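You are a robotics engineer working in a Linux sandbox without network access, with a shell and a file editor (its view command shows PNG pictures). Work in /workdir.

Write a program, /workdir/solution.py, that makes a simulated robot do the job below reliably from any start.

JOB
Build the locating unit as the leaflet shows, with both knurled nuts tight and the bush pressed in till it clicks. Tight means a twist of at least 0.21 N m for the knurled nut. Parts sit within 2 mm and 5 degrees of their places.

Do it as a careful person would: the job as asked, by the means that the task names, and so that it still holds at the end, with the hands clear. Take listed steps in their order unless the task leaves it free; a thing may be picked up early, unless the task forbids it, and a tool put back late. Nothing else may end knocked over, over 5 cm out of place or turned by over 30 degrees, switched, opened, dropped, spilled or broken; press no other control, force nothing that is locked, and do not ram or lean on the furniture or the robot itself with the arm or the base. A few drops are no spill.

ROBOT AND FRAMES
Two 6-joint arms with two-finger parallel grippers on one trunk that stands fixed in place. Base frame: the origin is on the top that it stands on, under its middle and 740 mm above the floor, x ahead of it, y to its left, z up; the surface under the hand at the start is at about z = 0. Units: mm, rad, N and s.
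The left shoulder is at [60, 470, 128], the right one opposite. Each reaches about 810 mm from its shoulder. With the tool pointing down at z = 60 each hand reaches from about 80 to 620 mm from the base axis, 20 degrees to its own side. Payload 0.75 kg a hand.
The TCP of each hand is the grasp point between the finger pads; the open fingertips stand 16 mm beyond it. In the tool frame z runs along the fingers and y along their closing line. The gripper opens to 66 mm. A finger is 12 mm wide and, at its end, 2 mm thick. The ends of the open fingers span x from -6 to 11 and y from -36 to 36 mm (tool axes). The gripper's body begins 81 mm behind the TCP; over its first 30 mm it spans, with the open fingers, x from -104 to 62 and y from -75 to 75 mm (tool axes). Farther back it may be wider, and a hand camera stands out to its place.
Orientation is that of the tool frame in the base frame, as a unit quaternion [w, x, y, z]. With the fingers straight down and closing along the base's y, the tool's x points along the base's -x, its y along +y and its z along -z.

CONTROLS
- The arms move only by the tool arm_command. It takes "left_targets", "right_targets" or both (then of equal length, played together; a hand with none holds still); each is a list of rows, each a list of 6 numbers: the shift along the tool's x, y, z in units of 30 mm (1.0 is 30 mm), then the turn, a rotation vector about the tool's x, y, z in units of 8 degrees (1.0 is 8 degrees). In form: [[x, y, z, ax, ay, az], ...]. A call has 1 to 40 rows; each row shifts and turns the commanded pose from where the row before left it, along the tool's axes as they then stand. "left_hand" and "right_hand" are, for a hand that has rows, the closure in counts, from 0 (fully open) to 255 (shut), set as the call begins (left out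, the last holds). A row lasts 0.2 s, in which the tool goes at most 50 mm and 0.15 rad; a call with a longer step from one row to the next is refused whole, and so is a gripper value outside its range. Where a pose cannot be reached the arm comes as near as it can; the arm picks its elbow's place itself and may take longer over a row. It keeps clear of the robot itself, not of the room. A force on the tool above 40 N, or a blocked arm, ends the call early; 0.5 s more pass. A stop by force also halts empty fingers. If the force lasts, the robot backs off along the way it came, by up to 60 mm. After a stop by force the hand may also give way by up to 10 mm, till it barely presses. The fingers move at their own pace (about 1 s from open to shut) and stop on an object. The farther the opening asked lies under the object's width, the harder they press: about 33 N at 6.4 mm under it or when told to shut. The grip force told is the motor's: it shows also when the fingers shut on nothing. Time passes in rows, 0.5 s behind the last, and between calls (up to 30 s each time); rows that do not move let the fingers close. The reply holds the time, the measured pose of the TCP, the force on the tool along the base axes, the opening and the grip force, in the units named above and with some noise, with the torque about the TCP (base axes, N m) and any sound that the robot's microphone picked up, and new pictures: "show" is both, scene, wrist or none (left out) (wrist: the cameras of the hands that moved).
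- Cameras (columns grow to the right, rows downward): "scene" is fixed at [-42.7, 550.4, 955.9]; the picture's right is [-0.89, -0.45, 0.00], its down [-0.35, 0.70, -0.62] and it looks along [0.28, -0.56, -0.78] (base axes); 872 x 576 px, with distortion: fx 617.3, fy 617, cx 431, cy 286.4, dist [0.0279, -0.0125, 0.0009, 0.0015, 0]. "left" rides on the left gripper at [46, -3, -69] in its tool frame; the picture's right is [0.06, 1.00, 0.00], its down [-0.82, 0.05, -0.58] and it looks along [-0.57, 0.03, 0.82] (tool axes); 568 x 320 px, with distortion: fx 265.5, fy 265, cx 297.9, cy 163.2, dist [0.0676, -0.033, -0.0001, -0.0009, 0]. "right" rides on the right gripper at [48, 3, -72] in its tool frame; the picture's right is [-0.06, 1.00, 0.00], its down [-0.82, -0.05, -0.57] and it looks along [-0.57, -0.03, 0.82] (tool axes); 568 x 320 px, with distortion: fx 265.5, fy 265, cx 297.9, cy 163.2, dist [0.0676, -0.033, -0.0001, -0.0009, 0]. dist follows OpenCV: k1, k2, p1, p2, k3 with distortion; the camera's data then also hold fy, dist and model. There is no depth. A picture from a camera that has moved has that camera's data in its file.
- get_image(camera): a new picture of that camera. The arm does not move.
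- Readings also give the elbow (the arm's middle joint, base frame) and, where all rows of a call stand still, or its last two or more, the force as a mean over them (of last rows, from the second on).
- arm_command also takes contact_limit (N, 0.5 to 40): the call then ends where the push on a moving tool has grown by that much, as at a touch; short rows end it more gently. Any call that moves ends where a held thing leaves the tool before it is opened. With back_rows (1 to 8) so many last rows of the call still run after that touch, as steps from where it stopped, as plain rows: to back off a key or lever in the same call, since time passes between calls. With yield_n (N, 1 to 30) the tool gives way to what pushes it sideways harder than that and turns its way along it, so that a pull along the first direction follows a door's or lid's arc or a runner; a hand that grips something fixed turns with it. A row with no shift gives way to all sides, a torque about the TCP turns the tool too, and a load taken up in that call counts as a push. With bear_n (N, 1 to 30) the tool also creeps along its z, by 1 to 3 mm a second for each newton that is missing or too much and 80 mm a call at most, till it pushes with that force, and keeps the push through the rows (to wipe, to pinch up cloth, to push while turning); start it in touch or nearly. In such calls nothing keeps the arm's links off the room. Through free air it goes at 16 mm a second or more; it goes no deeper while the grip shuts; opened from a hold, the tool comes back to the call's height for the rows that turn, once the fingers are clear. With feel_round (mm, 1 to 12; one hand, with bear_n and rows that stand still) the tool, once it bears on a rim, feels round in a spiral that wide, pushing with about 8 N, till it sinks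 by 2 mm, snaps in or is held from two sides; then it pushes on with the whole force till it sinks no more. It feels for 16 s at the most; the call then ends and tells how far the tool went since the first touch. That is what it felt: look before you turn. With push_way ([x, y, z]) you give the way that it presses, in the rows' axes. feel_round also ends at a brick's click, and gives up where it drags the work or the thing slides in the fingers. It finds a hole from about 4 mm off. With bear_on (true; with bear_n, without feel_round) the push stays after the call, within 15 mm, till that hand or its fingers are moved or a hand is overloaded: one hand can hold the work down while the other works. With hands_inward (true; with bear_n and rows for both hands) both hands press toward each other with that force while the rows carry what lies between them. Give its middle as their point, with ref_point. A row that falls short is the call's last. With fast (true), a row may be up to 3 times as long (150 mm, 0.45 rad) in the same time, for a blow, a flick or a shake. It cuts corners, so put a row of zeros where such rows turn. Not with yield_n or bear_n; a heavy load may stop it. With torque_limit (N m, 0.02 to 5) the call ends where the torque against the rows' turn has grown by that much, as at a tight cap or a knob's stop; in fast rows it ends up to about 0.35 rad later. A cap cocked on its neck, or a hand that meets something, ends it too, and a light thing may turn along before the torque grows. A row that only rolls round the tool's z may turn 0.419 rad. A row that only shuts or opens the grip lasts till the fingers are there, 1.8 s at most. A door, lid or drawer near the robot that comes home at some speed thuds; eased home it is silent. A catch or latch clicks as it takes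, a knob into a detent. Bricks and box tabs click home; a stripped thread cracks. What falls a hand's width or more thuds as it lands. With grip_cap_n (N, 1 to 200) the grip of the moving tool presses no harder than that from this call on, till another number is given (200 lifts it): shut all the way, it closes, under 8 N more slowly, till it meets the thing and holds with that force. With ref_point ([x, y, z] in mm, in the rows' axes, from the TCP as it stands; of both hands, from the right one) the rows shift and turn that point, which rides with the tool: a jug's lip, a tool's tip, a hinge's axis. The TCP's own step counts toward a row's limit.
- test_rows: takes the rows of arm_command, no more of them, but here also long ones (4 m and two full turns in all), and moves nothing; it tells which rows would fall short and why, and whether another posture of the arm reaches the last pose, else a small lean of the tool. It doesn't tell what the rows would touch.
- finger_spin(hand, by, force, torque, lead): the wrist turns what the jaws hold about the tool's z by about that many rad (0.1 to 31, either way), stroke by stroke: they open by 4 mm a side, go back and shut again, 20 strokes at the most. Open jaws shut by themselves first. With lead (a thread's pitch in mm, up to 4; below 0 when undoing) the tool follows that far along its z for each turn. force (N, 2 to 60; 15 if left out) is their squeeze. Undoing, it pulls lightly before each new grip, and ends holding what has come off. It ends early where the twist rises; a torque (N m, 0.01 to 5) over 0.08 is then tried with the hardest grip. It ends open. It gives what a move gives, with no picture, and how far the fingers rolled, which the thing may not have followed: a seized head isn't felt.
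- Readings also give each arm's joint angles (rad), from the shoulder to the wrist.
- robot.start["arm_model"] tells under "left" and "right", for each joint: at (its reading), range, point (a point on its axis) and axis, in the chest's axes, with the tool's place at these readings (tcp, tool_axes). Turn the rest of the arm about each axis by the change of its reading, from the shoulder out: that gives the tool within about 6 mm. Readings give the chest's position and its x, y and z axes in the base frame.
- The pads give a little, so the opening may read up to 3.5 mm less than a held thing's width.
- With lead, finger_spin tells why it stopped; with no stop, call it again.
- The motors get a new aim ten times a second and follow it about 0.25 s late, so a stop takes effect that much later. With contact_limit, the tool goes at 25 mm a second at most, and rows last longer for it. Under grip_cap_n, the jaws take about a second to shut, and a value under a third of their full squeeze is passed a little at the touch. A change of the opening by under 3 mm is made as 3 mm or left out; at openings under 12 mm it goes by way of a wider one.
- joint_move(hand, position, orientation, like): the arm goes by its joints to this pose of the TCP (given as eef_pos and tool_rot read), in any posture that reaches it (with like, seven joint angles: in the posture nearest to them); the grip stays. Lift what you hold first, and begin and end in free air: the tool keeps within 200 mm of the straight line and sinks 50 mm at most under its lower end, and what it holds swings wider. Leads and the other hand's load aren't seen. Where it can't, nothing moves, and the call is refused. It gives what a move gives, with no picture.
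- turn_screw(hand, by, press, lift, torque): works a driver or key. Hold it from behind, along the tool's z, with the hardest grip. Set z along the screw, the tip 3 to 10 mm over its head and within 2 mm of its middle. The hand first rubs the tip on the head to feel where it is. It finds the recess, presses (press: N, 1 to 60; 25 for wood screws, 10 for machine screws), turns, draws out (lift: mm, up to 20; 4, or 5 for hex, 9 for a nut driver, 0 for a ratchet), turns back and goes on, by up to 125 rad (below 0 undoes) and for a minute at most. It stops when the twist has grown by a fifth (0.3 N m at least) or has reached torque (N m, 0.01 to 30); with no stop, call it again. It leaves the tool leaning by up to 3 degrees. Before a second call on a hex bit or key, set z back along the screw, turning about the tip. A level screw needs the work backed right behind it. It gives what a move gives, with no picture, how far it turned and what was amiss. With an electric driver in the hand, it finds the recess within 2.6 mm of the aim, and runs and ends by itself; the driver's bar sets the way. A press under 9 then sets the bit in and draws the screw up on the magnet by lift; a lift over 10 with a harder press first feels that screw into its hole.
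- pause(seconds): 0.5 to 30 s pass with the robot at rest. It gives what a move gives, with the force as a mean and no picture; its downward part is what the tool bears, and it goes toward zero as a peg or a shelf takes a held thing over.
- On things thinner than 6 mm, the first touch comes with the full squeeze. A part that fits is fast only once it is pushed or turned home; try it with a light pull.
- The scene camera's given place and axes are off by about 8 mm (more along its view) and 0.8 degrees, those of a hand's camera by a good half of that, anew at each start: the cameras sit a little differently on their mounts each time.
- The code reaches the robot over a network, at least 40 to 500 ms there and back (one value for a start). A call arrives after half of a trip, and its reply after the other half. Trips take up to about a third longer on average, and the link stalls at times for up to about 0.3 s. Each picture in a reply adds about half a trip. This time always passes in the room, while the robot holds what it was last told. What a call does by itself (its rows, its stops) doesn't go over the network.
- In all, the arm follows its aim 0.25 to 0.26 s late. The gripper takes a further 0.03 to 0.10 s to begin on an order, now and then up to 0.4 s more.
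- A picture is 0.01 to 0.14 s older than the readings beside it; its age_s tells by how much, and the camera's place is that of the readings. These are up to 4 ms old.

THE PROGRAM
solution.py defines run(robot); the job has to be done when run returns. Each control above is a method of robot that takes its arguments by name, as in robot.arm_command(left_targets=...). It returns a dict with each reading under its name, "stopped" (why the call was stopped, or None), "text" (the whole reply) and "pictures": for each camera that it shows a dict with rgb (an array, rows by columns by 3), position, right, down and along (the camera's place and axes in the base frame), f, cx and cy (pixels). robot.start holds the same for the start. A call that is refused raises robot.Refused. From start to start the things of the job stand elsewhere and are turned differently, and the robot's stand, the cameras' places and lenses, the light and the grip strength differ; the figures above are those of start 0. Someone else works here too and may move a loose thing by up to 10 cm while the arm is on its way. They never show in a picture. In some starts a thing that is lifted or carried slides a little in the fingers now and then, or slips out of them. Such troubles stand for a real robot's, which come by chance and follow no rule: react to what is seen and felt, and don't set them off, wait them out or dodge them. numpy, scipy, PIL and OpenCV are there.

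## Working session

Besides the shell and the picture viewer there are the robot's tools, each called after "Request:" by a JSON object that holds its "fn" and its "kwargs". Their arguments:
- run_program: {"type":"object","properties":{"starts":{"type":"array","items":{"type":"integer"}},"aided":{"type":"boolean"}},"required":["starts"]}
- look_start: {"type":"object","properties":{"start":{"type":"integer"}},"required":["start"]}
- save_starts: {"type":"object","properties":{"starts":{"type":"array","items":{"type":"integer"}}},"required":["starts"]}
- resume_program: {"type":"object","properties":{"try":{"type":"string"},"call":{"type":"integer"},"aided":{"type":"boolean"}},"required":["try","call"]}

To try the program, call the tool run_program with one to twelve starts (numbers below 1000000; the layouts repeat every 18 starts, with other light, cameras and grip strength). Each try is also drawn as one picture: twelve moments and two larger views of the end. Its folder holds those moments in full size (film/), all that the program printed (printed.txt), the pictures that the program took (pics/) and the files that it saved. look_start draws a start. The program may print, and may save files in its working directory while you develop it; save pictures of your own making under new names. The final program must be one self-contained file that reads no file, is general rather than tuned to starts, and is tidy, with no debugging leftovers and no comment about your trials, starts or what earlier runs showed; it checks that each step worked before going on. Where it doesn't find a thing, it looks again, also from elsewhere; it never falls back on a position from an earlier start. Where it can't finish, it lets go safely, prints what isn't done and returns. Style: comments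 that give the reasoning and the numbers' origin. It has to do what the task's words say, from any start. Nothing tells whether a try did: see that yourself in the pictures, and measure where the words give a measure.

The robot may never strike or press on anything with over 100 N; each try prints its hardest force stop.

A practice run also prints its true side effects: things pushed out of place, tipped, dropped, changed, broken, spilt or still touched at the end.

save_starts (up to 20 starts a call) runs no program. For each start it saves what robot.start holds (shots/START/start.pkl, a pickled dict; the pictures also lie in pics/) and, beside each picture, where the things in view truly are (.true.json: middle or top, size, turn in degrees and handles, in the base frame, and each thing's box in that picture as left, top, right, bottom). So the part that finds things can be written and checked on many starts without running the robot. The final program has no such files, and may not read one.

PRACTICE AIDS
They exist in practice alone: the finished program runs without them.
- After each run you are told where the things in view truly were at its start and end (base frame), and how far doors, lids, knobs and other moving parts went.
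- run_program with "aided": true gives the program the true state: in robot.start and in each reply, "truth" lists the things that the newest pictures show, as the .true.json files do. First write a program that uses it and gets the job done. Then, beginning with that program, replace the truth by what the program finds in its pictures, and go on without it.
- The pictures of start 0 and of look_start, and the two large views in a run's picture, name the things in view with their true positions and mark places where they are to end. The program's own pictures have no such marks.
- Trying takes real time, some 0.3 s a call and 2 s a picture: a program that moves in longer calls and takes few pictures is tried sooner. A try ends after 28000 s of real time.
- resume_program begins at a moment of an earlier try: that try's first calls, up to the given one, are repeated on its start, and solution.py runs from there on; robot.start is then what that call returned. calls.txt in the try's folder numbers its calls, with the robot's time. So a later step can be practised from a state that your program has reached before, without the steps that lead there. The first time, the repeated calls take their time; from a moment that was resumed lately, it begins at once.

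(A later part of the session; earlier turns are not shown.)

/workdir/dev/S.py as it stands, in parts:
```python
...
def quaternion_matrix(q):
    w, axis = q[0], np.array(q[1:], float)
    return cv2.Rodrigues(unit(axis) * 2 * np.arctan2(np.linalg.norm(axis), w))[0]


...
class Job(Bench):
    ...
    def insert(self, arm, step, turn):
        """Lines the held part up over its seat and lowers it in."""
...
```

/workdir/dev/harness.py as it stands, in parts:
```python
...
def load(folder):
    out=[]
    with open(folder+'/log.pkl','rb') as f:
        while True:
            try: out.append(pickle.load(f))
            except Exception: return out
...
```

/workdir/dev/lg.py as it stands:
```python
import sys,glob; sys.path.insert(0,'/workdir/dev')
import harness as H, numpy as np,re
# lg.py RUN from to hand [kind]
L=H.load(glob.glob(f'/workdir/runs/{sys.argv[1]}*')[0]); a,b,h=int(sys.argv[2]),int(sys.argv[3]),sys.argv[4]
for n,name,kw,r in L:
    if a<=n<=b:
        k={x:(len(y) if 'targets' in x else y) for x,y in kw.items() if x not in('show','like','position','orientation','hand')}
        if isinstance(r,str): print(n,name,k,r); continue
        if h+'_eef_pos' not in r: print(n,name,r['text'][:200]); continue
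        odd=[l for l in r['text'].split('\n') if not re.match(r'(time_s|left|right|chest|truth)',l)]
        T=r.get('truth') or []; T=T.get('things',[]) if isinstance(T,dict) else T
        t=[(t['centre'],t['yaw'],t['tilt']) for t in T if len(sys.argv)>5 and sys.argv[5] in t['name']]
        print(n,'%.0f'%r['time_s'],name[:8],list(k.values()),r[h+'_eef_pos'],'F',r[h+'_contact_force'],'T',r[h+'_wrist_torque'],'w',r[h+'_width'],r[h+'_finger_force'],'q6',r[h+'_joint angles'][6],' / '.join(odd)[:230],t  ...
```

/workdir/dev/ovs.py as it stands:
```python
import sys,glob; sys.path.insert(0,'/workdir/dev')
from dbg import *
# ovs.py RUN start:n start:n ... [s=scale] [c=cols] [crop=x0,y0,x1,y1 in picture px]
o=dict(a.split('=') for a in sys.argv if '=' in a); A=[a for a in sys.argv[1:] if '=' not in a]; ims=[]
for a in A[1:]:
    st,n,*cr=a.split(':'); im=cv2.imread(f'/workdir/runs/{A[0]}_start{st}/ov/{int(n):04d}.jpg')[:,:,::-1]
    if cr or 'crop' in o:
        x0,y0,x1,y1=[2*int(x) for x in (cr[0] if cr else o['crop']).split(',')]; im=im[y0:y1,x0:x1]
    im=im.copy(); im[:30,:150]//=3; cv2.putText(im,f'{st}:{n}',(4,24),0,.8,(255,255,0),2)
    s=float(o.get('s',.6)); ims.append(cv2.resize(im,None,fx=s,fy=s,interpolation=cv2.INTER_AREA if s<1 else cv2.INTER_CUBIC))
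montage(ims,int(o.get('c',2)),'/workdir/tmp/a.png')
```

```bash
cd /workdir; export OMP_NUM_THREADS=1 OPENBLAS_NUM_THREADS=1; export PYTHONPATH=$PYTHONPATH:/workdir/dev; cat > tmp/nut.py <<'E'
import sys,glob; sys.path.insert(0,'/workdir/dev')
import harness as H, numpy as np, S
def show(run,a,b,h):
    L=H.load(f'/workdir/runs/{run}')
    for n,name,kw,r in L:
        if a<=n<=b and isinstance(r,dict) and h+'_eef_pos' in r:
            T=r.get('truth') or []; T=T.get('things',[]) if isinstance(T,dict) else T
            p=np.array(r[h+'_eef_pos']); t=min([t for t in T if 'nut' in t['name']],key=lambda t:np.linalg.norm(np.array(t['centre'])-p),default=None)
            R=S.quaternion_matrix(r[h+'_tool_rot']); tw=-np.dot(r[h+'_wrist_torque'],R[:,2])
            print(n,name[:5],len(kw.get(h+'_targets',[])),kw.get(h+'_hand',''),p.round(1),'F',r[h+'_contact_force'],'tw %.2f'%tw,'w',r[h+'_width'],r[h+'_finger_force'],'q6',-r[h+'_joint angles'][6],t and (t['centre'][2],t['yaw']),(r['stopped'] or '')[:50])
if __name__=='__main__': show(sys.argv[1],int(sys.argv[2]),int(sys.argv[3]),sys.argv[4])
E
python tmp/nut.py 016_start6 266 291 right; echo; python tmp/nut.py 016_start9 241 273 left; echo;  python tmp/nut.py 016_start14 217 235 left
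```

```text
266 arm_c 25  [344.1  -2.6 146.9] F [-13.8, -23.9, -8.4] tw -0.00 w 29.0 33.0 q6 2.813 (134.0, -107.0) 
267 arm_c 12  [342.   -0.4 116. ] F [16.5, 25.7, 3.8] tw 0.05 w 29.0 33.3 q6 2.806 (103.0, -107.0) 
268 arm_c 12  [340.6   2.3 118.7] F [15.9, 25.2, 4.1] tw 0.00 w 29.0 33.1 q6 2.805 (106.0, -107.0) 
269 arm_c 12  [342.    1.5 120.2] F [15.4, 23.2, 4.5] tw 0.00 w 29.0 32.7 q6 2.815 (108.0, -107.0) 
270 arm_c 12  [340.8   1.2 114.7] F [16.6, 26.8, 3.1] tw -0.03 w 29.0 33.0 q6 2.801 (102.0, -107.0) 
271 arm_c 4  [341.5   1.4 111.3] F [1.4, 1.9, 9.5] tw -0.02 w 29.0 33.0 q6 2.806 (99.0, -107.0) 
272 arm_c 2  [341.5   1.4 111.3] F [1.5, 1.2, 8.2] tw 0.03 w 29.0 33.1 q6 2.806 (99.0, -107.0) 
273 arm_c 17 255 [340.7   1.8 109.9] F [1.7, 0.8, 5.4] tw 0.09 w 28.8 33.2 q6 -2.793 (97.0, -66.0) 
274 arm_c 19 94 [342.9  -1.6 101.6] F [4.5, 9.2, -1.9] tw -0.06 w 41.8 0.0 q6 2.803 (97.0, -66.0) 
275 arm_c 11 94 [343.4  -1.7 115.3] F [16.3, 25.3, 4.1] tw -0.01 w 41.8 0.0 q6 2.794 (97.0, -66.0) 
276 arm_c 3  [340.4  -0.1 109.4] F [14.5, 23.9, 3.4] tw 0.03 w 41.8 0.2 q6 2.794 (97.0, -66.0) 
277 arm_c 16 255 [340.4   0.2 108.6] F [9.8, 20.5, 4.9] tw 0.06 w 28.3 32.8 q6 -2.789 (96.0, -26.0) 
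278 arm_c 19 94 [343.7  -1.9 109.3] F [7.8, 13.3, 3.6] tw -0.05 w 41.3 0.0 q6 2.803 (96.0, -26.0) 
279 arm_c 16 255 [340.4   0.5 108.3] F [10.3, 19.8, 5.9] tw 0.05 w 28.8 33.0 q6 -2.793 (95.0, 14.0) 
280 arm_c 19 94 [343.6  -2.1 106.9] F [-0.4, 2.3, -1.5] tw -0.03 w 42.0 0.2 q6 2.805 (95.0, 14.0) 
281 arm_c 11 94 [342.9  -2.8 111.6] F [15.9, 25.3, 4.0] tw 0.03 w 42.0 0.1 q6 2.791 (95.0, 16.0) 
282 arm_c 3  [341.    0.2 110.6] F [14.4, 20.7, 3.2] tw 0.01 w 42.0 0.1 q6 2.786 (95.0, 16.0) 
283 arm_c 16 255 [340.6   0.7 109.9] F [1.6, 5.8, -0.3] tw 0.03 w 28.3 32.8 q6 -2.791 (93.0, 62.0) 
284 arm_c 19 94 [342.9  -1.2 109.8] F [-7.9, -10.9, -3.2] tw -0.04 w 41.3 0.1 q6 2.805 (93.0, 62.0) 
285 arm_c 16 255 [340.3   0.2 109.4] F [3.1, 7.7, 2.9] tw 0.06 w 28.6 33.0 q6 -2.787 (92.0, 98.0) 
286 arm_c 19 94 [343.1  -1.8 106.7] F [1.8, 3.0, 0.3] tw 0.00 w 41.5 0.0 q6 2.8 (92.0, 97.0) 
287 arm_c 38 255 [340.5   0.6 105.5] F [8.7, 17.8, 4.7] tw 0.10 w 29.0 32.7 q6 -2.786 (91.0, 138.0) 
288 arm_c 19 94 [343.9  -2.5 104.9] F [-2.5, -4.0, -2.4] tw -0.06 w 42.0 0.1 q6 2.8 (91.0, 138.0) 
289 arm_c 11 94 [342.5  -2.1 108.8] F [16.5, 24.0, 3.2] tw 0.03 w 42.0 0.1 q6 2.791 (91.0, 139.0) 
290 arm_c 3  [339.8  -0.2 109. ] F [0.2, -0.7, -1.7] tw 0.05 w 42.0 0.1 q6 2.787 (91.0, 139.0) 
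291 arm_c 37 255 [333.7  18.  109.7] F [1.0, 3.0, -1.5] tw -0.08 w 0.0 0.1 q6 -2.325 (90.0, -66.0) stopped in row 35 (right hand): the force on the t

241 arm_c 11  [194.2 150.9 114.4] F [-0.7, -1.5, 4.0] tw 0.06 w 28.8 33.1 q6 -2.714 (104.0, -128.0) 
242 arm_c 10  [195.3 151.2 114.8] F [-1.1, -0.4, 4.9] tw 0.03 w 28.8 32.9 q6 -2.712 (104.0, -128.0) 
243 arm_c 4  [195.3 151.6 109.5] F [-0.4, -2.8, 15.3] tw 0.01 w 28.6 33.0 q6 -2.71 (99.0, -129.0) 
244 arm_c 2  [195.3 151.6 109.5] F [0.0, -2.1, 15.5] tw 0.00 w 28.6 33.1 q6 -2.712 (99.0, -129.0) 
245 arm_c 16 255 [194.6 151.  106.8] F [-0.3, -1.2, 7.3] tw 0.10 w 28.3 33.2 q6 2.798 (97.0, -89.0) 
246 arm_c 19 94 [198.1 145.4 111.5] F [-2.3, 6.3, 1.1] tw -0.04 w 41.2 0.0 q6 -2.798 (97.0, -90.0) 
247 arm_c 11 94 [197.9 144.4 113.8] F [-0.4, -2.3, 4.8] tw 0.03 w 41.2 0.1 q6 -2.77 (97.0, -90.0) 
248 arm_c 3  [197.7 148.9 108. ] F [0.4, -1.9, 3.6] tw 0.04 w 41.2 0.0 q6 -2.775 (97.0, -90.0) 
249 arm_c 16 255 [196.3 149.  107.1] F [-4.6, 13.3, 0.1] tw 0.06 w 29.1 32.4 q6 2.796 (96.0, -50.0) 
250 arm_c 19 94 [197.2 145.1 108.6] F [-3.0, 4.3, -2.5] tw -0.01 w 42.0 0.0 q6 -2.794 (96.0, -50.0) 
251 arm_c 11 94 [198.5 144.5 112.9] F [-1.4, -1.5, 4.8] tw 0.03 w 42.0 0.1 q6 -2.777 (96.0, -50.0) 
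252 arm_c 3  [197.2 148.7 104.6] F [2.4, -4.7, 3.3] tw 0.02 w 42.0 0.1 q6 -2.777 (96.0, -50.0) 
253 arm_c 16 255 [196.3 149.1 104.2] F [-5.0, 12.9, -5.1] tw 0.01 w 28.3 33.8 q6 2.794 (95.0, -4.0) 
254 arm_c 19 94 [197.8 145.  106.4] F [-2.5, 5.8, -3.0] tw -0.00 w 41.2 0.2 q6 -2.803 (95.0, 6.0) 
255 arm_c 11 94 [198.  143.9 110.5] F [0.4, -1.2, 5.2] tw -0.00 w 41.2 0.1 q6 -2.782 (95.0, 6.0) 
256 arm_c 3  [196.8 148.2 103.3] F [1.0, -4.2, 4.1] tw 0.04 w 41.2 0.0 q6 -2.78 (95.0, 6.0) 
257 arm_c 16 255 [196.3 148.6 102.6] F [-3.7, 9.2, 0.3] tw 0.07 w 28.3 32.7 q6 2.796 (93.0, 56.0) 
258 arm_c 19 94 [197.8 144.4 104.8] F [-2.5, 5.9, -3.2] tw -0.05 w 41.2 0.3 q6 -2.801 (94.0, 89.0) 
259 arm_c 11 94 [198.2 144.9 108.9] F [-0.4, -2.9, 4.1] tw 0.03 w 41.2 0.0 q6 -2.777 (94.0, 89.0) 
260 arm_c 3  [196.8 147.7 101.2] F [1.9, -5.5, 2.9] tw 0.01 w 41.2 0.0 q6 -2.777 (94.0, 89.0) 
261 arm_c 16 255 [197.  148.4 101. ] F [-3.6, 11.5, -4.2] tw 0.12 w 28.6 32.8 q6 2.789 (92.0, 127.0) 
262 arm_c 19 94 [198.  144.2 103.5] F [-0.8, 1.4, -2.5] tw 0.02 w 41.4 0.1 q6 -2.801 (92.0, 149.0) 
263 arm_c 11 94 [198.7 144.  108.8] F [-0.4, -1.4, 4.7] tw 0.03 w 41.4 0.1 q6 -2.78 (92.0, 149.0) 
264 arm_c 3  [197.2 148.   99.5] F [2.2, -6.4, 2.6] tw 0.03 w 41.4 0.1 q6 -2.775 (92.0, 149.0) 
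265 arm_c 37 255 [196.2 149.3  99.6] F [-5.0, 11.6, -0.5] tw 0.11 w 28.3 33.1 q6 2.791 (91.0, -179.0) 
266 arm_c 19 94 [198.3 143.6 101.9] F [-0.8, 0.4, -1.1] tw 0.01 w 41.2 0.1 q6 -2.805 (91.0, -111.0) 
267 arm_c 11 94 [198.1 143.2 107.2] F [-1.1, -0.2, 5.0] tw 0.04 w 41.2 0.1 q6 -2.784 (91.0, -111.0) 
268 arm_c 3  [196.7 146.7  98.8] F [1.9, -5.5, 3.1] tw 0.05 w 41.2 0.1 q6 -2.775 (91.0, -111.0) 
269 arm_c 37 255 [196.8 148.4  98.5] F [-5.0, 11.8, -2.5] tw 0.14 w 28.3 32.6 q6 2.78 (90.0, -62.0) 
270 arm_c 19 94 [198.3 144.5 100.6] F [1.3, -0.7, -0.4] tw -0.01 w 41.2 0.1 q6 -2.8 (90.0, -41.0) 
271 arm_c 11 94 [198.8 143.9 106.2] F [0.6, -2.0, 5.3] tw -0.01 w 41.2 0.1 q6 -2.777 (90.0, -41.0) 
272 arm_c 3  [197.6 147.6  99.3] F [2.9, -2.8, 4.0] tw 0.02 w 41.2 0.1 q6 -2.78 (90.0, -41.0) 
273 arm_c 37 255 [173.7 155.6 100.1] F [-2.7, 0.6, 2.9] tw -0.01 w 0.0 17.7 q6 -0.965 (90.0, -72.0) stopped in row 15 (left hand): the force on the to

217 arm_c 4  [241.5  98.8 105.9] F [2.9, -7.8, 16.5] tw -0.01 w 28.5 32.8 q6 -2.724 (99.0, 70.0) 
218 arm_c 2  [241.5  98.8 105.9] F [2.8, -6.1, 16.9] tw -0.02 w 28.5 33.0 q6 -2.723 (99.0, 70.0) 
219 arm_c 16 255 [243.1  99.7 102.5] F [-1.9, 3.2, 3.1] tw 0.01 w 28.1 33.0 q6 2.801 (97.0, 117.0) 
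220 arm_c 19 94 [241.8 106.4 104.5] F [-3.1, 4.8, -5.3] tw -0.07 w 41.3 0.1 q6 -2.791 (97.0, 132.0) 
221 arm_c 12 94 [244.  105.1 113. ] F [1.3, -2.2, 5.8] tw -0.01 w 41.3 0.1 q6 -2.649 (97.0, 132.0) 
222 arm_c 3  [243.8 103.3 106.1] F [1.7, -1.3, 6.0] tw -0.00 w 41.3 0.0 q6 -2.66 (97.0, 132.0) 
223 arm_c 16 255 [240.7 102.  105.2] F [4.5, -12.2, 0.6] tw 0.06 w 28.5 33.4 q6 2.8 (96.0, 178.0) 
224 arm_c 19 94 [242.1 103.5 104.8] F [1.5, -4.3, -1.3] tw -0.02 w 41.3 0.1 q6 -2.793 (96.0, 178.0) 
225 arm_c 16 255 [241.2 101.3 104.4] F [3.1, -9.9, -0.1] tw 0.08 w 28.1 32.9 q6 2.801 (95.0, -151.0) 
226 arm_c 19 94 [242.  103.5 103.9] F [1.6, -5.2, 0.4] tw 0.03 w 41.3 0.1 q6 -2.796 (95.0, -151.0) 
227 arm_c 16 255 [241.2 101.8 103.8] F [1.6, -5.4, -0.3] tw 0.06 w 28.5 32.8 q6 2.806 (93.0, -120.0) 
228 arm_c 19 94 [242.  104.2 102.8] F [0.4, -1.4, 0.1] tw -0.01 w 41.3 0.0 q6 -2.794 (93.0, -120.0) 
229 arm_c 16 255 [241.6 101.1 102.6] F [4.6, -11.2, -0.2] tw 0.08 w 28.1 33.0 q6 2.8 (92.0, -91.0) 
230 arm_c 19 94 [242.2 104.5 102.3] F [3.7, -5.4, 2.4] tw -0.01 w 41.3 0.0 q6 -2.796 (92.0, -91.0) 
231 arm_c 38 255 [241.1 101.7 101.8] F [4.0, -13.2, 0.6] tw 0.06 w 28.1 33.0 q6 2.798 (91.0, -62.0) 
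232 arm_c 19 94 [242.9 105.  101.3] F [0.2, 1.5, -2.1] tw -0.07 w 41.3 0.1 q6 -2.8 (91.0, -62.0) 
233 arm_c 12 94 [243.5 104.8 106.3] F [1.0, -2.2, 6.3] tw 0.04 w 41.3 0.0 q6 -2.656 (91.0, -62.0) 
234 arm_c 3  [244.4 102.7  99.3] F [1.7, -2.6, 5.9] tw -0.00 w 41.3 0.0 q6 -2.656 (91.0, -62.0) 
235 arm_c 37 255 [263.5  99.1 100.4] F [-0.7, 0.6, -1.5] tw -0.07 w 0.0 18.0 q6 2.072 (90.0, 122.0) stopped in row 32 (left hand): the force on the to
```

```bash
cd /workdir; export OMP_NUM_THREADS=1 OPENBLAS_NUM_THREADS=1; export PYTHONPATH=$PYTHONPATH:/workdir/dev; python tmp/nut.py 016_start15 250 267 left; echo; python tmp/nut.py 016_start17 255 265 left; echo;  python tmp/nut.py 016_start17 295 302 right; echo; python tmp/nut.py 016_start1 349 360 left
```

```text
250 arm_c 16 255 [338.7  87.6 105.3] F [3.1, -3.5, -0.4] tw 0.10 w 28.3 28.3 q6 2.78 (91.0, 163.0) 
251 arm_c 19 94 [338.2  87.2 105.3] F [0.8, 0.6, 0.9] tw -0.05 w 41.2 0.0 q6 -2.817 (91.0, 163.0) 
252 arm_c 38 255 [335.8  91.3 104. ] F [3.5, -4.8, 5.9] tw -0.18 w 28.5 27.8 q6 0.539 (90.0, -32.0) stopped in row 24 (left hand): the torque grew by 
253 arm_c 2  [335.8  91.6 104. ] F [-4.9, 7.3, -0.8] tw 0.34 w 28.5 27.9 q6 0.555 (90.0, -32.0) 
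254 arm_c 2  [336.   91.7 104. ] F [2.6, -4.3, 2.7] tw 0.43 w 28.7 28.3 q6 0.597 (90.0, -34.0) 
255 arm_c 2  [336.   92.  103.9] F [3.4, -5.3, 4.4] tw 0.40 w 28.7 28.4 q6 0.649 (90.0, -35.0) 
256 arm_c 2  [336.5  92.7 103.9] F [2.5, -3.5, 3.4] tw 0.13 w 28.3 28.4 q6 0.717 (90.0, -36.0) 
257 arm_c 2  [336.9  93.2 103.8] F [3.5, -3.3, 5.4] tw 0.23 w 28.1 28.2 q6 0.763 (90.0, -36.0) 
258 arm_c 2  [337.3  93.6 103.7] F [3.6, -4.2, 5.4] tw 0.23 w 27.9 27.9 q6 0.808 (90.0, -36.0) 
259 arm_c 2  [337.8  94.1 103.7] F [4.0, -3.9, 4.1] tw 0.24 w 27.7 28.0 q6 0.86 (90.0, -36.0) 
260 arm_c 2  [338.2  94.6 103.9] F [3.2, -2.3, 3.7] tw 0.38 w 27.7 28.3 q6 0.906 (90.0, -36.0) 
261 arm_c 2  [338.4  94.9 103.9] F [2.1, 0.7, 3.0] tw 0.38 w 27.7 28.1 q6 0.948 (90.0, -37.0) 
262 arm_c 2  [339.   95.6 103.9] F [2.5, -0.4, 2.0] tw 0.06 w 27.4 27.8 q6 1.019 (90.0, -37.0) 
263 arm_c 2  [339.3  95.9 103.8] F [3.4, 0.2, 4.5] tw 0.25 w 27.2 27.7 q6 1.056 (90.0, -37.0) 
264 arm_c 2  [340.2  96.3 103.7] F [2.1, 1.4, 2.7] tw 0.30 w 26.8 27.7 q6 1.108 (90.0, -37.0) 
265 arm_c 2  [341.1  96.8 103.9] F [4.5, 1.4, 2.2] tw -0.03 w 26.0 28.3 q6 1.176 (90.0, -37.0) 
266 arm_c 2  [341.8  97.  103.9] F [-0.6, 8.7, 0.6] tw 0.07 w 25.5 27.9 q6 1.222 (90.0, -37.0) 
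267 arm_c 1 94 [336.5  93.2 103.9] F [-7.0, 9.7, -3.7] tw 0.04 w 41.4 0.1 q6 1.227 (90.0, -37.0) 

255 arm_c 38 255 [340.1  97.2 103.2] F [-0.6, 1.6, 0.5] tw 0.09 w 29.1 32.9 q6 2.787 (91.0, 175.0) 
256 arm_c 19 94 [339.9  96.2 103.6] F [-4.0, 2.9, -2.6] tw -0.07 w 42.0 0.0 q6 -2.8 (91.0, 175.0) 
257 arm_c 38 255 [339.4  98.7 103. ] F [-4.1, 5.5, 0.5] tw -0.28 w 28.3 32.7 q6 0.637 (90.0, -17.0) stopped in row 24 (left hand): the torque grew by 
258 arm_c 2  [339.4  98.7 103. ] F [4.0, -4.7, 3.8] tw 0.29 w 28.3 33.2 q6 0.648 (90.0, -17.0) 
259 arm_c 2  [339.4  98.7 103. ] F [3.2, -4.1, 3.6] tw 0.32 w 28.3 32.6 q6 0.693 (90.0, -20.0) 
260 arm_c 2  [339.4  98.5 103. ] F [4.0, -6.3, 3.7] tw 0.41 w 28.3 32.8 q6 0.744 (90.0, -22.0) 
261 arm_c 2  [339.4  98.5 102.9] F [3.7, -5.6, 3.8] tw 0.36 w 28.3 32.6 q6 0.791 (90.0, -23.0) 
262 arm_c 2  [339.5  98.6 102.9] F [1.4, -1.9, 1.5] tw 0.48 w 28.3 33.3 q6 0.833 (90.0, -25.0) 
263 arm_c 2  [339.5  98.7 102.9] F [3.6, -6.1, 4.0] tw 0.46 w 28.3 33.0 q6 0.887 (90.0, -27.0) 
264 arm_c 1 94 [339.8  98.3 102.8] F [4.4, -5.5, 3.2] tw 0.03 w 41.2 0.1 q6 0.888 (90.0, -27.0) 
265 arm_c 10  [338.7  99.5 134. ] F [-0.6, 1.6, -8.1] tw 0.01 w 41.2 0.0 q6 0.915 (90.0, -27.0) 

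295 arm_c 38 255 [340.4  -3.6 101.3] F [-2.5, -3.8, -1.5] tw 0.10 w 28.3 33.0 q6 -2.793 (91.0, 153.0) 
296 arm_c 19 94 [340.9  -4.2 101.8] F [6.8, 12.4, 2.0] tw -0.04 w 41.2 0.0 q6 2.801 (91.0, 153.0) 
297 arm_c 38 255 [340.   -4.3 101.6] F [-6.0, -8.3, 0.0] tw -0.19 w 28.3 33.1 q6 -0.478 (90.0, -37.0) stopped in row 23 (right hand): the torque grew by
298 arm_c 2  [340.   -4.3 101.6] F [1.5, -0.7, -0.1] tw 0.39 w 28.3 33.4 q6 -0.487 (90.0, -37.0) 
299 arm_c 2  [340.   -4.3 101.6] F [2.8, 1.2, 0.6] tw 0.44 w 28.3 33.1 q6 -0.536 (90.0, -40.0) 
300 arm_c 2  [340.   -4.3 101.6] F [5.6, 6.4, 2.9] tw 0.53 w 28.3 32.9 q6 -0.578 (90.0, -43.0) 
301 arm_c 1 94 [340.   -4.3 101.6] F [-0.3, 0.4, -0.2] tw 0.03 w 41.2 0.0 q6 -0.611 (90.0, -43.0) 
302 arm_c 10  [340.1  -4.7 133.7] F [-15.4, -23.8, -7.8] tw 0.05 w 41.2 0.0 q6 -0.614 (90.0, -43.0) 

349 arm_c 16 255 [339.  146.9 103.7] F [1.0, -1.3, -0.4] tw 0.05 w 29.1 33.1 q6 2.801 (91.0, -175.0) 
350 arm_c 19 94 [338.9 146.8 103.7] F [1.8, -2.2, 0.0] tw -0.03 w 42.0 0.0 q6 -2.794 (91.0, -175.0) 
351 arm_c 38 255 [337.8 148.3 103.1] F [-2.4, 3.0, 0.3] tw -0.22 w 28.3 33.5 q6 0.691 (90.0, -13.0) stopped in row 24 (left hand): the torque grew by 
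352 arm_c 2  [337.9 148.2 103.1] F [4.1, -4.4, 4.2] tw 0.29 w 28.3 32.6 q6 0.707 (90.0, -14.0) 
353 arm_c 2  [337.9 148.2 103. ] F [2.7, -4.9, 4.0] tw 0.29 w 28.3 32.8 q6 0.754 (90.0, -16.0) 
354 arm_c 2  [337.9 148.2 103. ] F [2.7, -3.4, 3.3] tw 0.33 w 28.3 32.8 q6 0.803 (90.0, -18.0) 
355 arm_c 2  [337.9 148.2 103. ] F [2.1, -2.5, 3.6] tw 0.35 w 28.3 33.2 q6 0.852 (90.0, -20.0) 
356 arm_c 2  [338.  148.3 103. ] F [3.0, -4.1, 4.0] tw 0.40 w 28.3 32.6 q6 0.897 (90.0, -21.0) 
357 arm_c 2  [338.1 148.5 103. ] F [1.5, -4.7, 3.2] tw 0.42 w 28.3 33.2 q6 0.941 (90.0, -23.0) 
358 arm_c 2  [338.2 148.7 103. ] F [2.4, -3.1, 2.6] tw 0.46 w 28.3 32.6 q6 0.995 (90.0, -24.0) 
359 arm_c 1 94 [338.1 149.  102.9] F [-3.6, 5.0, -2.0] tw 0.05 w 41.4 0.0 q6 1.026 (90.0, -24.0) 
360 arm_c 10  [337.5 149.1 134. ] F [-0.4, 0.3, -8.4] tw -0.01 w 41.4 0.1 q6 1.025 (90.0, -24.0) 
```

```bash
cd /workdir; export OMP_NUM_THREADS=1 OPENBLAS_NUM_THREADS=1; export PYTHONPATH=$PYTHONPATH:/workdir/dev; cat > tmp/fr.py <<'E'
import sys,glob; sys.path.insert(0,'/workdir/dev')
import harness as H, numpy as np, S
for d in sorted(glob.glob('/workdir/runs/01[46]_start*')):
    L=H.load(d); out=[]
    for h in ('left','right'):
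        ff=[r[h+'_finger_force'] for n,name,kw,r in L if isinstance(r,dict) and h+'_eef_pos' in r and r[h+'_finger_force']>15 and r[h+'_width']>8]
        tw=[];tb=[]
        for n,name,kw,r in L:
            if isinstance(r,dict) and h+'_targets' in kw and name=='arm_command' and len(kw[h+'_targets'])>14 and abs(kw[h+'_targets'][8][5])>1 and abs(kw[h+'_targets'][8][0])<.01 and not r['stopped']:
                R=S.quaternion_matrix(r[h+'_tool_rot']); t=-np.dot(r[h+'_wrist_torque'],R[:,2])
                (tw if kw[h+'_targets'][8][5]>0 else tb).append(t)
        out.append('%s grip %.1f fwd %d %.3f+-%.3f back %.3f+-%.3f'%(h,np.median(ff) if ff else 0,len(tw),np.mean(tw or [0]),np.std(tw or [0]),np.mean(tb or [0]),np.std(tb or [0])))
    print(d[-12:],' | '.join(out))
E
python tmp/fr.py; grep -n -B3 -A22 "\[251 " runs/016_start11/verbose.txt | cut -c1-220; sed -n 1,160p src/f_plan.py
```

```text
s/014_start1 left grip 32.9 fwd 0 0.000+-0.000 back 0.000+-0.000 | right grip 32.9 fwd 0 0.000+-0.000 back 0.000+-0.000
/014_start10 left grip 0.0 fwd 0 0.000+-0.000 back 0.000+-0.000 | right grip 33.0 fwd 0 0.000+-0.000 back 0.000+-0.000
/014_start11 left grip 32.8 fwd 0 0.000+-0.000 back 0.000+-0.000 | right grip 33.0 fwd 0 0.000+-0.000 back 0.000+-0.000
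/014_start12 left grip 30.0 fwd 1 0.104+-0.000 back 0.000+-0.000 | right grip 29.9 fwd 0 0.000+-0.000 back 0.000+-0.000
/014_start13 left grip 32.9 fwd 0 0.000+-0.000 back 0.000+-0.000 | right grip 33.0 fwd 12 0.055+-0.020 back -0.027+-0.023
s/014_start3 left grip 32.9 fwd 0 0.000+-0.000 back 0.000+-0.000 | right grip 33.0 fwd 0 0.000+-0.000 back 0.000+-0.000
s/014_start4 left grip 32.9 fwd 6 0.043+-0.013 back -0.039+-0.026 | right grip 33.1 fwd 6 0.063+-0.031 back -0.034+-0.018
s/014_start5 left grip 28.0 fwd 0 0.000+-0.000 back 0.000+-0.000 | right grip 28.1 fwd 0 0.000+-0.000 back 0.000+-0.000
s/014_start6 left grip 32.9 fwd 0 0.000+-0.000 back 0.000+-0.000 | right grip 33.0 fwd 0 0.000+-0.000 back 0.000+-0.000
s/014_start7 left grip 32.9 fwd 0 0.000+-0.000 back 0.000+-0.000 | right grip 33.0 fwd 6 0.067+-0.030 back -0.008+-0.019
s/014_start8 left grip 33.0 fwd 0 0.000+-0.000 back 0.000+-0.000 | right grip 32.9 fwd 1 0.120+-0.000 back 0.000+-0.000
s/014_start9 left grip 33.1 fwd 0 0.000+-0.000 back 0.000+-0.000 | right grip 33.2 fwd 0 0.000+-0.000 back 0.000+-0.000
s/016_start1 left grip 32.9 fwd 12 0.060+-0.019 back -0.010+-0.023 | right grip 33.0 fwd 0 0.000+-0.000 back 0.000+-0.000
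/016_start10 left grip 32.9 fwd 6 0.022+-0.030 back -0.037+-0.026 | right grip 33.0 fwd 6 0.067+-0.024 back -0.026+-0.021
/016_start11 left grip 32.8 fwd 0 0.000+-0.000 back 0.000+-0.000 | right grip 33.0 fwd 0 0.000+-0.000 back 0.000+-0.000
/016_start14 left grip 33.0 fwd 6 0.058+-0.023 back -0.025+-0.033 | right grip 33.0 fwd 0 0.000+-0.000 back 0.000+-0.000
/016_start15 left grip 28.0 fwd 6 0.090+-0.012 back -0.039+-0.027 | right grip 28.0 fwd 0 0.000+-0.000 back 0.000+-0.000
/016_start16 left grip 32.9 fwd 12 0.063+-0.029 back -0.024+-0.029 | right grip 33.0 fwd 0 0.000+-0.000 back 0.000+-0.000
/016_start17 left grip 32.9 fwd 6 0.066+-0.024 back -0.039+-0.029 | right grip 33.0 fwd 6 0.100+-0.014 back -0.031+-0.017
s/016_start2 left grip 27.0 fwd 12 0.057+-0.034 back -0.039+-0.041 | right grip 27.0 fwd 0 0.000+-0.000 back 0.000+-0.000
s/016_start3 left grip 32.9 fwd 0 0.000+-0.000 back 0.000+-0.000 | right grip 33.0 fwd 12 0.058+-0.028 back -0.034+-0.017
s/016_start5 left grip 27.9 fwd 6 0.076+-0.033 back -0.044+-0.027 | right grip 27.9 fwd 0 0.000+-0.000 back 0.000+-0.000
s/016_start6 left grip 32.9 fwd 6 0.055+-0.030 back -0.045+-0.020 | right grip 33.0 fwd 6 0.067+-0.024 back -0.041+-0.022
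s/016_start9 left grip 33.0 fwd 7 0.088+-0.040 back -0.012+-0.024 | right grip 33.1 fwd 0 0.000+-0.000 back 0.000+-0.000
111-[196 705s]    TRUTH blue shim ([290.0, 50.0, 57.0], -90.0, 0, [54.0, 59.0]) seat [291.4  45.4  53.9]
112-[196 705s] == checkpoint red shim
113-[242 705s]   red shim: left arm, lean -35, cost 3.5, shift 0.0 
114:[251 752s]    !! arm_command stopped in row 35 (left hand): the held thing left the tool; the commanded pose is now the measured one stopped in row 35 (left hand): the held thing left the tool; the commanded pose is 
115:[251 752s] red shim: the left arm was stopped: stopped in row 35 (left hand): the held thing left the tool; the commanded pose is now the measured one
116-[255 762s]     not seen on its seat
117-[256 768s]     not seen on its seat
118-[258 781s]     not seen on its seat
119-[259 787s]     not seen on its seat
120-[259 787s] red shim: it is not on its seat
121-[262 795s]     found red shim [387. 108.   2.] up 1.0 aslant True q 0.94 r 0.94 c 1.00 seen 1.00 d 370
122-[382 808s] red shim: no hand can take it as it seems to lie
123-[385 867s]     found red shim [385. 105.   5.] up 1.0 aslant True q 0.96 r 0.96 c 1.00 seen 0.99 d 299
124-[504 872s] red shim: no hand can take it as it seems to lie
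125-[507 931s]     found red shim [385. 104.   0.] up 1.0 aslant False q 0.87 r 0.87 c 1.00 seen 0.98 d 305
126-[508 936s]     missed red shim [385. 104.   0.] q 0.55 seen 0.98 credit 0
127-[509 939s]     found red shim [384. 105.   7.] up 1.0 aslant True q 0.95 r 0.95 c 1.00 seen 1.00 d 301
128-[628 942s] red shim: no hand can take it as it seems to lie
129-[631 1002s]     found red shim [385. 105.   5.] up 1.0 aslant True q 0.96 r 0.96 c 1.00 seen 1.00 d 299
130-[750 1007s] red shim: no hand can take it as it seems to lie
131-[753 1066s]     found red shim [385. 105.   5.] up 1.0 aslant True q 0.96 r 0.96 c 1.00 seen 1.00 d 300
132-[872 1070s] red shim: no hand can take it as it seems to lie
133-[875 1130s]     found red shim [385. 104.   0.] up 1.0 aslant False q 0.87 r 0.87 c 1.00 seen 0.98 d 305
134-[876 1134s]     missed red shim [385. 104.   0.] q 0.56 seen 0.98 credit 0
135-[877 1137s]     found red shim [384. 105.   7.] up 1.0 aslant True q 0.96 r 0.96 c 1.00 seen 1.00 d 301
136-[996 1141s] red shim: no hand can take it as it seems to lie
137-[999 1200s]     found red shim [385. 105.   5.] up 1.0 aslant True q 0.96 r 0.96 c 1.00 seen 1.00 d 301
# ---------------------------------------------------------------------------------------------- choosing a grasp

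# For each part: the width that the fingers close on, the height on the part where they touch, and how far
# their tips reach past that point.
GRIPS = {
    'dowel': (12, 55, 8), 'riser': (40, 23, 8), 'blue shim': (40, 2.5, 4), 'red shim': (40, 1.5, 4),
    'retainer': (40, 8, 5), 'washer': (26, 2, 4), 'nut': (30, 13, 9.5), 'bush': (28, 15.5, 3.5),
    'ring': (34, 7, 4.5), 'pin': (22.6, 46, 8),
}
# The same for a part that lies on its side, where the top would stop the fingertips, and for one upside down.
SIDE_GRIPS = {**GRIPS, 'dowel': (12, 53, 3), 'pin': (22.6, 46, 7), 'nut': (30, 13.5, 6)}
FLIPPED_GRIPS = {'nut': (30, 12, 6), 'bush': (22.6, 6, 4)}
STROKE = 2.8    # a nut is spun by rolling the wrist from minus this to plus this
LEANS = np.arange(-90, 91, 5) * DEG
RELAY = 4.5    # setting a part down on the way costs as much as leaning by 35 degrees at both ends
PLAY = 16    # the fingers open this much wider than a part, where there is room


class Grip:
    """How a part is pinched: with so much play for the open fingers, and a plate so far off its middle."""

    def __init__(self, kind, upness=1.0, play=PLAY, shift=0):
        flipped = upness < -0.5
        self.kind, (self.width, height, past) = kind, (GRIPS if upness > 0.5 else FLIPPED_GRIPS if flipped else SIDE_GRIPS)[kind]
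        self.opening, self.pinch = self.width + play, pose((shift, 0, height), DOWN if flipped else np.eye(3))
        self.cost = (PLAY - play) / 5 + abs(shift) / (20 if 'shim' in kind else 6)
        # The pads' middle is 2 mm off the tool's axis, but a nut has to lie on that axis to be spun.
        self.reach = pose((0 if kind == 'nut' else -2, 0, past - 16))

    def tool(self, lean):
        """The tool's pose in the part's frame. It leans about the closing line; below 0 its camera is on top."""
        return self.pinch @ pose(rotation=rot_y(-lean) @ DOWN) @ self.reach


def grips_for(part):
    """Shims are light enough to be taken by an end; their shifts keep the fingers off the rails."""
    shifts = (0, 15, -15, 49, -49) if 'shim' in part.kind else (0, 20, -20) if part.shape.deck else (0,)
    grips = [Grip(part.kind, part.shape.own[2, 2], play, shift) for shift in shifts for play in (PLAY, 9)]
    return sorted(grips, key=lambda grip: grip.cost)


class Holds:
    """The ways in which an arm can hold a part at a pose and lift it by rise: a table of costs by lean and turn.

    The fingers need so much room when the part is raised by clear. With a roll, the wrist should be near it.
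    """

    def __init__(self, arm, grip, where, solids, rise=45, clear=5, least_room=3, roll=None):
        self.arm, self.grip, self.where, self.solids = arm, grip, where, solids
        self.rise, self.clear, self.least_room, self.roll = rise, clear, least_room, roll
        self.turns, self.known = np.arange(0, 2 * np.pi, SHAPES[grip.kind].period or 10 * DEG), {}

    @cached_property
    def tools(self):
        return self.where @ pose(rotation=rot_z(self.turns)) @ self.grip.tool(LEANS)[:, None]

    @cached_property
    def costs(self):
        low, high = (self.arm.reading_for(raised(self.tools, up)) for up in (0, self.rise))
        margin = np.minimum(ease(self.arm.hand, low), ease(self.arm.hand, high))
        tilt = np.arccos(np.clip(-self.tools[..., 2, 2], -1, 1)) / DEG
        # Leaning with the camera low gives a flat view, which tells least about where things are.
        costs = tilt / np.where(self.tools[..., 2, 0] < 0, 15, 30) + 0.5 * abs(low[..., 3])
        costs += 4 * np.maximum(0, 0.25 - margin) + 5 * np.maximum(0, BENT + 0.1 - high[..., 2])
        costs += 0.1 * abs(low[..., 5]) if self.roll is None else abs(low[..., 5] - self.roll) + np.where(LEANS, np.inf, 0)[:, None]
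        for tool in self.arm.tried:
            # The trace is over 2.75 for orientations within 29 degrees of each other.
            alike = (self.tools[..., :3, :3] * tool[:3, :3]).sum((-1, -2)) > 2.75
            costs += 1.5 * alike * (np.linalg.norm(self.tools[..., :3, 3] - tool[:3, 3], axis=-1) < 12)
        # The fingers close level, unless a plate lies aslant and leaves no choice.
        level = abs(self.tools[..., 2, 1]) < (0.6 if SHAPES[self.grip.kind].period else 0.15)
        return np.where((margin > 0) & level & (tilt < 66), costs, np.inf)

    @cached_property
    def bounds(self):
        return self.costs.min(1)

    def best(self, index):
        """(cost, turn) of the best hold at one lean, now with the room around the hand and the camera's view."""
        if index not in self.known:
            rims = SHAPES[self.grip.kind].fixed_edges[:, :3]
            foot, best = apply(raised(self.where, self.rise - 15), rims[rims[:, 2] < rims[:, 2].min() + 1]), (np.inf, None)
            for k in np.argsort(self.costs[index]):
                cost, tool = self.costs[index, k], self.tools[index, k]
                if cost >= best[0]:
                    break
                room = self.arm.room(raised(tool, self.clear), self.grip.opening, self.solids)
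                if room > self.least_room and self.arm.admits(tool):
                    # The part's foot should be in sight as it enters or leaves its seat.
                    hidden = self.solids.hide(foot, apply(raised(tool, self.rise - 15), self.arm.camera.local[:3, 3]))
                    best = min(best, (cost + max(0, 10 - room) / 4 + 2 * hidden.mean(), self.turns[k]))
            self.known[index] = best
        return self.known[index]


class Plan:
    """Carries a part to a place in one grasp: the lean, and the turn about the part's axis at both ends."""

    def __init__(self, cost=np.inf, arm=None, grip=None, place=None, lean=0.0, take_turn=0.0, put_turn=0.0):
        self.cost, self.arm, self.grip, self.place = cost, arm, grip, place
        self.lean, self.take_turn, self.put_turn = lean, take_turn, put_turn


def carry(takes, puts, extra, best):
    """The cheapest plan, given each arm's holds at the start and at the place, an extra cost and a plan to beat."""
    for take, put in zip(takes, puts):
        if extra >= best.cost or extra + take.bounds.min() >= best.cost:
            continue
        for index in np.argsort(take.bounds + put.bounds):
            if extra + take.bounds[index] + put.bounds[index] >= best.cost:
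                break
            cost = extra + put.best(index)[0]
            if cost + take.bounds[index] < best.cost and cost + take.best(index)[0] < best.cost:
                best = Plan(cost + take.best(index)[0], take.arm, take.grip, put.where, LEANS[index], take.best(index)[1], put.best(index)[1])
    return best


def free_spots(world, part, near):
    """Places on the bare top with room for a part and the fingers around it, the nearest and roomiest first."""
    spots = GRID[::5, ::5].reshape(-1, 3)
    bare = 5 * cv2.distanceTransform(cv2.medianBlur(world.bare.astype(np.uint8), 3), cv2.DIST_L2, 3)[::5, ::5].ravel().clip(0, 99)
    free = np.minimum(world.solids(without=[part]).distance(spots + (0, 0, 5)), bare + 8) - part.shape.radius
    off_turrets = np.min([np.linalg.norm((spots - SHOULDER[hand])[:, :2], axis=1) for hand in HANDS], axis=0) > 250
    order = np.argsort(np.linalg.norm(spots - near, axis=1) - 2 * np.minimum(free, 60))
    return spots[order][(off_turrets & (free > 28))[order]]


def plan_for(world, arms, part, place, depth):
    """The best way to a seat that lies so deep under its entry. It may lead to a spot where a hand takes it on."""
    solids, roll, best = world.solids(without=[part]), -STROKE if part.kind == 'nut' else None, Plan()

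    def holds(grip, where):
        return [Holds(arm, grip, where, solids) for arm in arms]

    def seats(grip):
        return [Holds(arm, grip, place, solids, depth + 19, np.clip(depth - 5, 5, 9), 2, roll) for arm in arms]

    takes = {grip: holds(grip, part.pose @ part.shape.own) for grip in grips_for(part)}
    for grip, take in takes.items():
        best = carry(take, seats(grip), grip.cost, best)
    spots, again = free_spots(world, part, place[:3, 3])[:80], [Grip(part.kind, play=play) for play in (PLAY, 9)]
    ends = {grip: seats(grip) for grip in again}
    for spot in spots:
        halt, onward = pose(spot, place[:3, :3]), Plan(best.cost - RELAY - 0.7)
        for grip, end in ends.items():
            onward = carry(holds(grip, halt), end, grip.cost, onward)
        for grip, take in takes.items() if onward.arm else ():
            best = carry(take, holds(grip, halt), grip.cost + RELAY + onward.cost, best)
    # What can't be set upright in one grasp is first laid on its side, across the arm's reach.
    if not best.arm and isinstance(part.shape, Toppled):
        for spot, (grip, take), turn in itertools.product(spots[:30], takes.items(), (90, -90, 180)):
            for index, arm in enumerate(arms):
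                halt = pose(spot, rot_z(heading(spot - SHOULDER[arm.hand]) + turn * DEG)) @ TOPPLED[part.kind][0].own
                best = carry([take[index]], [Holds(arm, grip, halt, solids)], grip.cost, best)
    return best
```

```bash
cd /workdir; export OMP_NUM_THREADS=1 OPENBLAS_NUM_THREADS=1; export PYTHONPATH=$PYTHONPATH:/workdir/dev; python dev/lg.py 016_start11 243 253 left "red" | cut -c1-330; ls runs/016_start11/ov | tr '\n' ' ' | cut -c 600-1100; python dev/ovs.py 016 11:245 11:250 11:261 11:262 11:385 11:509 s=0.6 c=2
```

```text
243 726 arm_comm [21, 40] [209.5, 410.0, 121.5] F [0.1, -1.8, 6.6] T [0.31, 0.24, 0.09] w 56.0 0.0 q6 -0.452  [([208.0, 419.0, 22.0], -76.0, 0)]
244 730 arm_comm [12] [212.4, 411.0, 72.4] F [1.3, -1.2, 5.3] T [0.27, 0.24, 0.1] w 56.0 0.1 q6 -0.396  [([208.0, 419.0, 22.0], -76.0, 0)]
245 734 arm_comm [14] [212.5, 413.1, 41.2] F [0.9, -1.7, 6.0] T [0.3, 0.26, 0.14] w 56.0 0.0 q6 -0.358  [([208.0, 419.0, 22.0], -76.0, 0)]
246 735 arm_comm [4] [213.0, 413.1, 33.9] F [1.1, -2.5, 6.0] T [0.23, 0.27, 0.14] w 56.0 0.0 q6 -0.349  [([208.0, 419.0, 22.0], -76.0, 0)]
247 737 arm_comm [1, 255] [212.9, 413.3, 33.5] F [-0.9, -0.7, 11.4] T [-0.04, 0.13, 0.12] w 38.9 33.0 q6 -0.349  [([208.0, 420.0, 21.0], -76.0, 0)]
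248 738 arm_comm [1] [212.8, 413.3, 33.5] F [-0.2, -0.2, 10.8] T [-0.13, 0.1, 0.08] w 38.9 32.9 q6 -0.349  [([208.0, 420.0, 21.0], -76.0, 0)]
249 741 arm_comm [10] [213.2, 410.4, 55.5] F [-0.1, 0.0, -9.1] T [-0.29, -0.29, -0.11] w 38.9 33.0 q6 -0.375  [([208.0, 417.0, 44.0], -76.0, 0)]
250 743 arm_comm [5] [212.4, 410.7, 75.3] F [0.6, 0.5, -9.0] T [-0.3, -0.31, -0.18] w 38.9 33.6 q6 -0.398  [([208.0, 417.0, 64.0], -76.0, 0)]
251 752 arm_comm [39] [287.7, 65.9, 165.7] F [-0.9, 1.5, -2.0] T [-0.32, -0.18, 0.17] w 0.0 24.4 q6 2.192 stopped in row 35 (left hand): the held thing left the tool; the commanded pose is now the measured one [([383.0, 110.0, 8.0], 101.0, 18)]
252 753 arm_comm [1, 217] [287.8, 66.1, 165.7] F [-1.4, 1.7, -2.2] T [-0.29, -0.17, 0.15] w 10.1 0.1 q6 2.192  [([383.0, 110.0, 8.0], 101.0, 18)]
253 756 arm_comm [9] [288.0, 66.5, 196.7] F [-0.4, -1.3, -8.0] T [-0.29, -0.19, 0.14] w 10.1 0.0 q6 2.253  [([383.0, 110.0, 8.0], 101.0, 18)]
jpg 0128.jpg 0129.jpg 0130.jpg 0131.jpg 0132.jpg 0136.jpg 0138.jpg 0139.jpg 0140.jpg 0146.jpg 0147.jpg 0148.jpg 0149.jpg 0150.jpg 0151.jpg 0152.jpg 0155.jpg 0157.jpg 0159.jpg 0160.jpg 0166.jpg 0167.jpg 0168.jpg 0169.jpg 0177.jpg 0179.jpg 0180.jpg 0181.jpg 0187.jpg 0188.jpg 0189.jpg 0194.jpg 0196.jpg 0243.jpg 0244.jpg 0250.jpg 0255.jpg 0256.jpg 0258.jpg 0259.jpg 0262.jpg 0264.jpg 0385.jpg 0386.jpg 0507.jpg 0508.jpg 0509.jpg 0510.jpg 0631.jpg 0632.jpg 0753.jpg 0754.jpg 0875.jpg 0876.jpg 0877.jpg 08[ WARN:0@0.007] global loadsave.cpp:275 findDecoder imread_('/workdir/runs/016_start11/ov/0245.jpg'): can't open/read file: check file path/integrity
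Traceback (most recent call last):
  File "/workdir/dev/ovs.py", line 6, in <module>
    st,n,*cr=a.split(':'); im=cv2.imread(f'/workdir/runs/{A[0]}_start{st}/ov/{int(n):04d}.jpg')[:,:,::-1]
                              ~~~~~~~~~~~~~~~~~~~~~~~~~~~~~~~~~~~~~~~~~~~~~~~~~~~~~~~~~~~~~~~~~^^^^^^^^^^
TypeError: 'NoneType' object is not subscriptable
```

View /workdir/tmp/a.png

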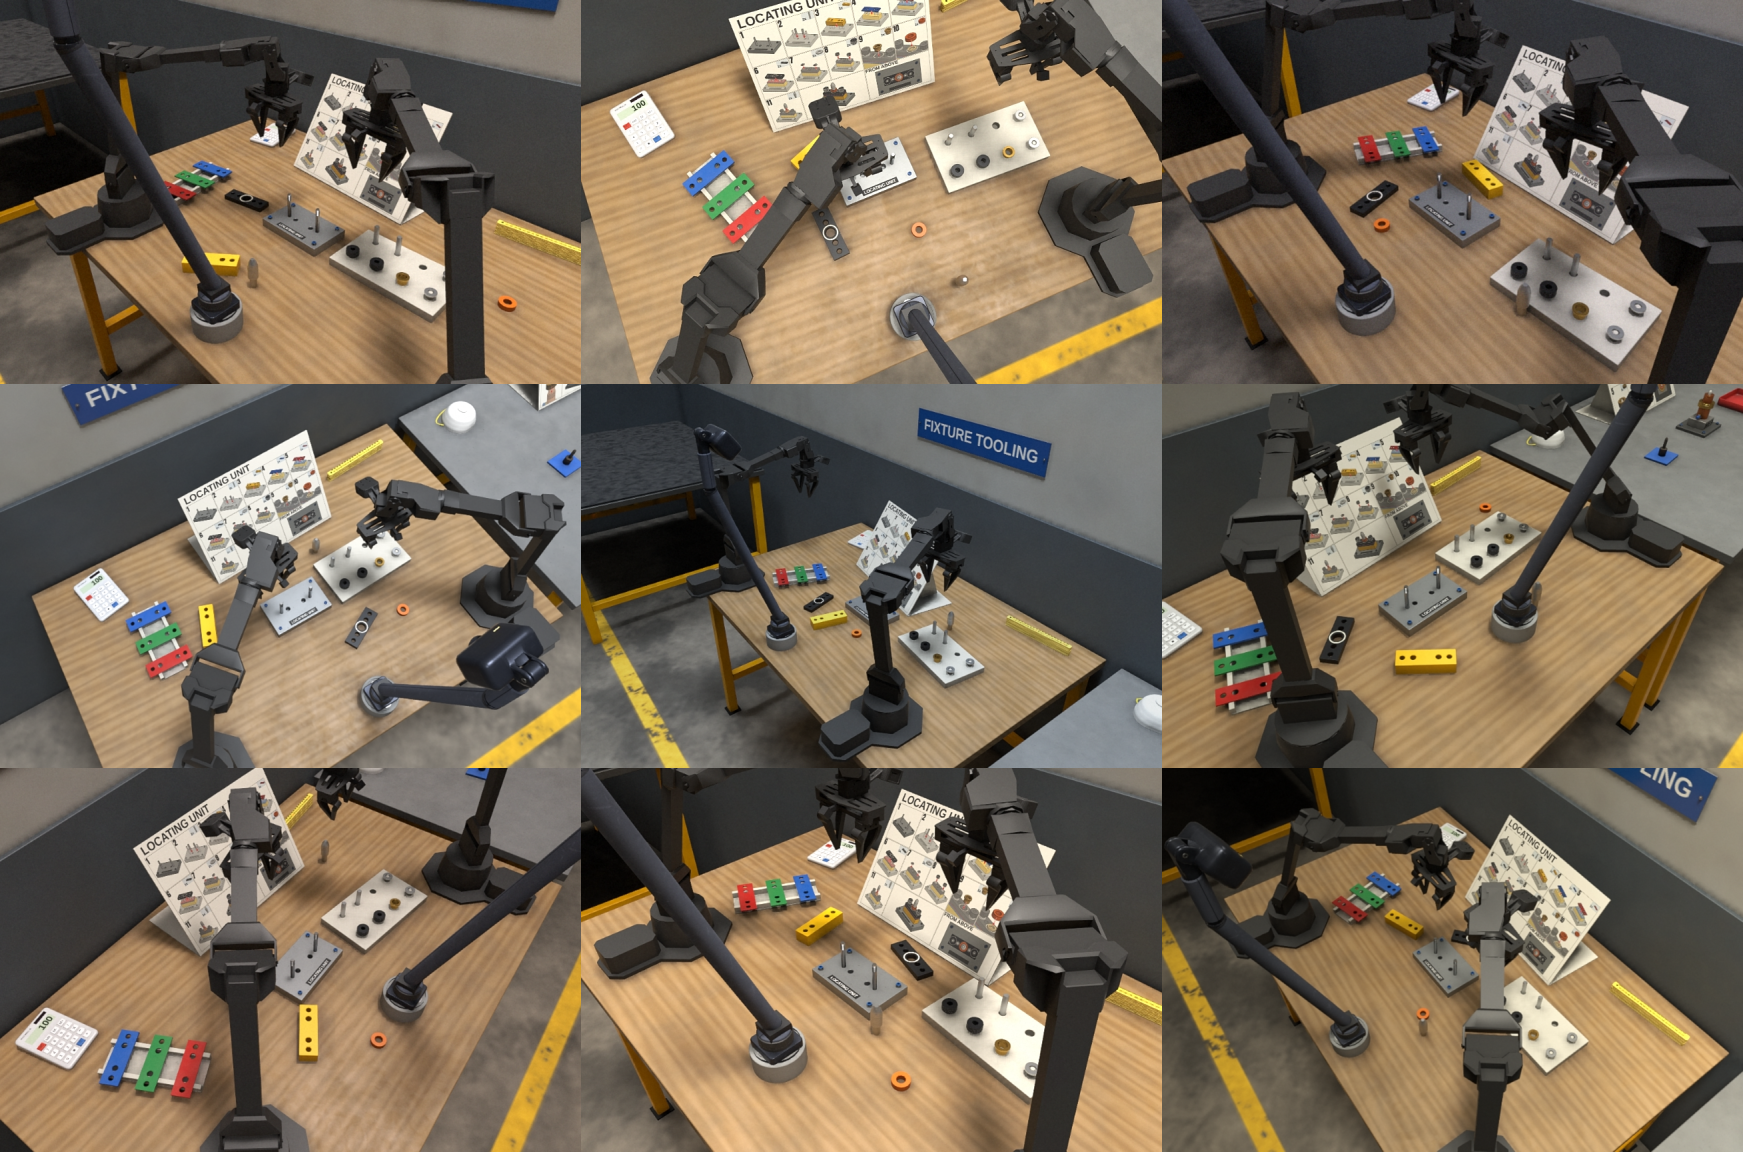

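```bash
cd /workdir; export OMP_NUM_THREADS=1 OPENBLAS_NUM_THREADS=1; export PYTHONPATH=$PYTHONPATH:/workdir/dev; python dev/ovs.py 016 11:244 11:250 11:255 11:262 11:264 11:509 s=0.7 c=2
```

```text
(no output)
```

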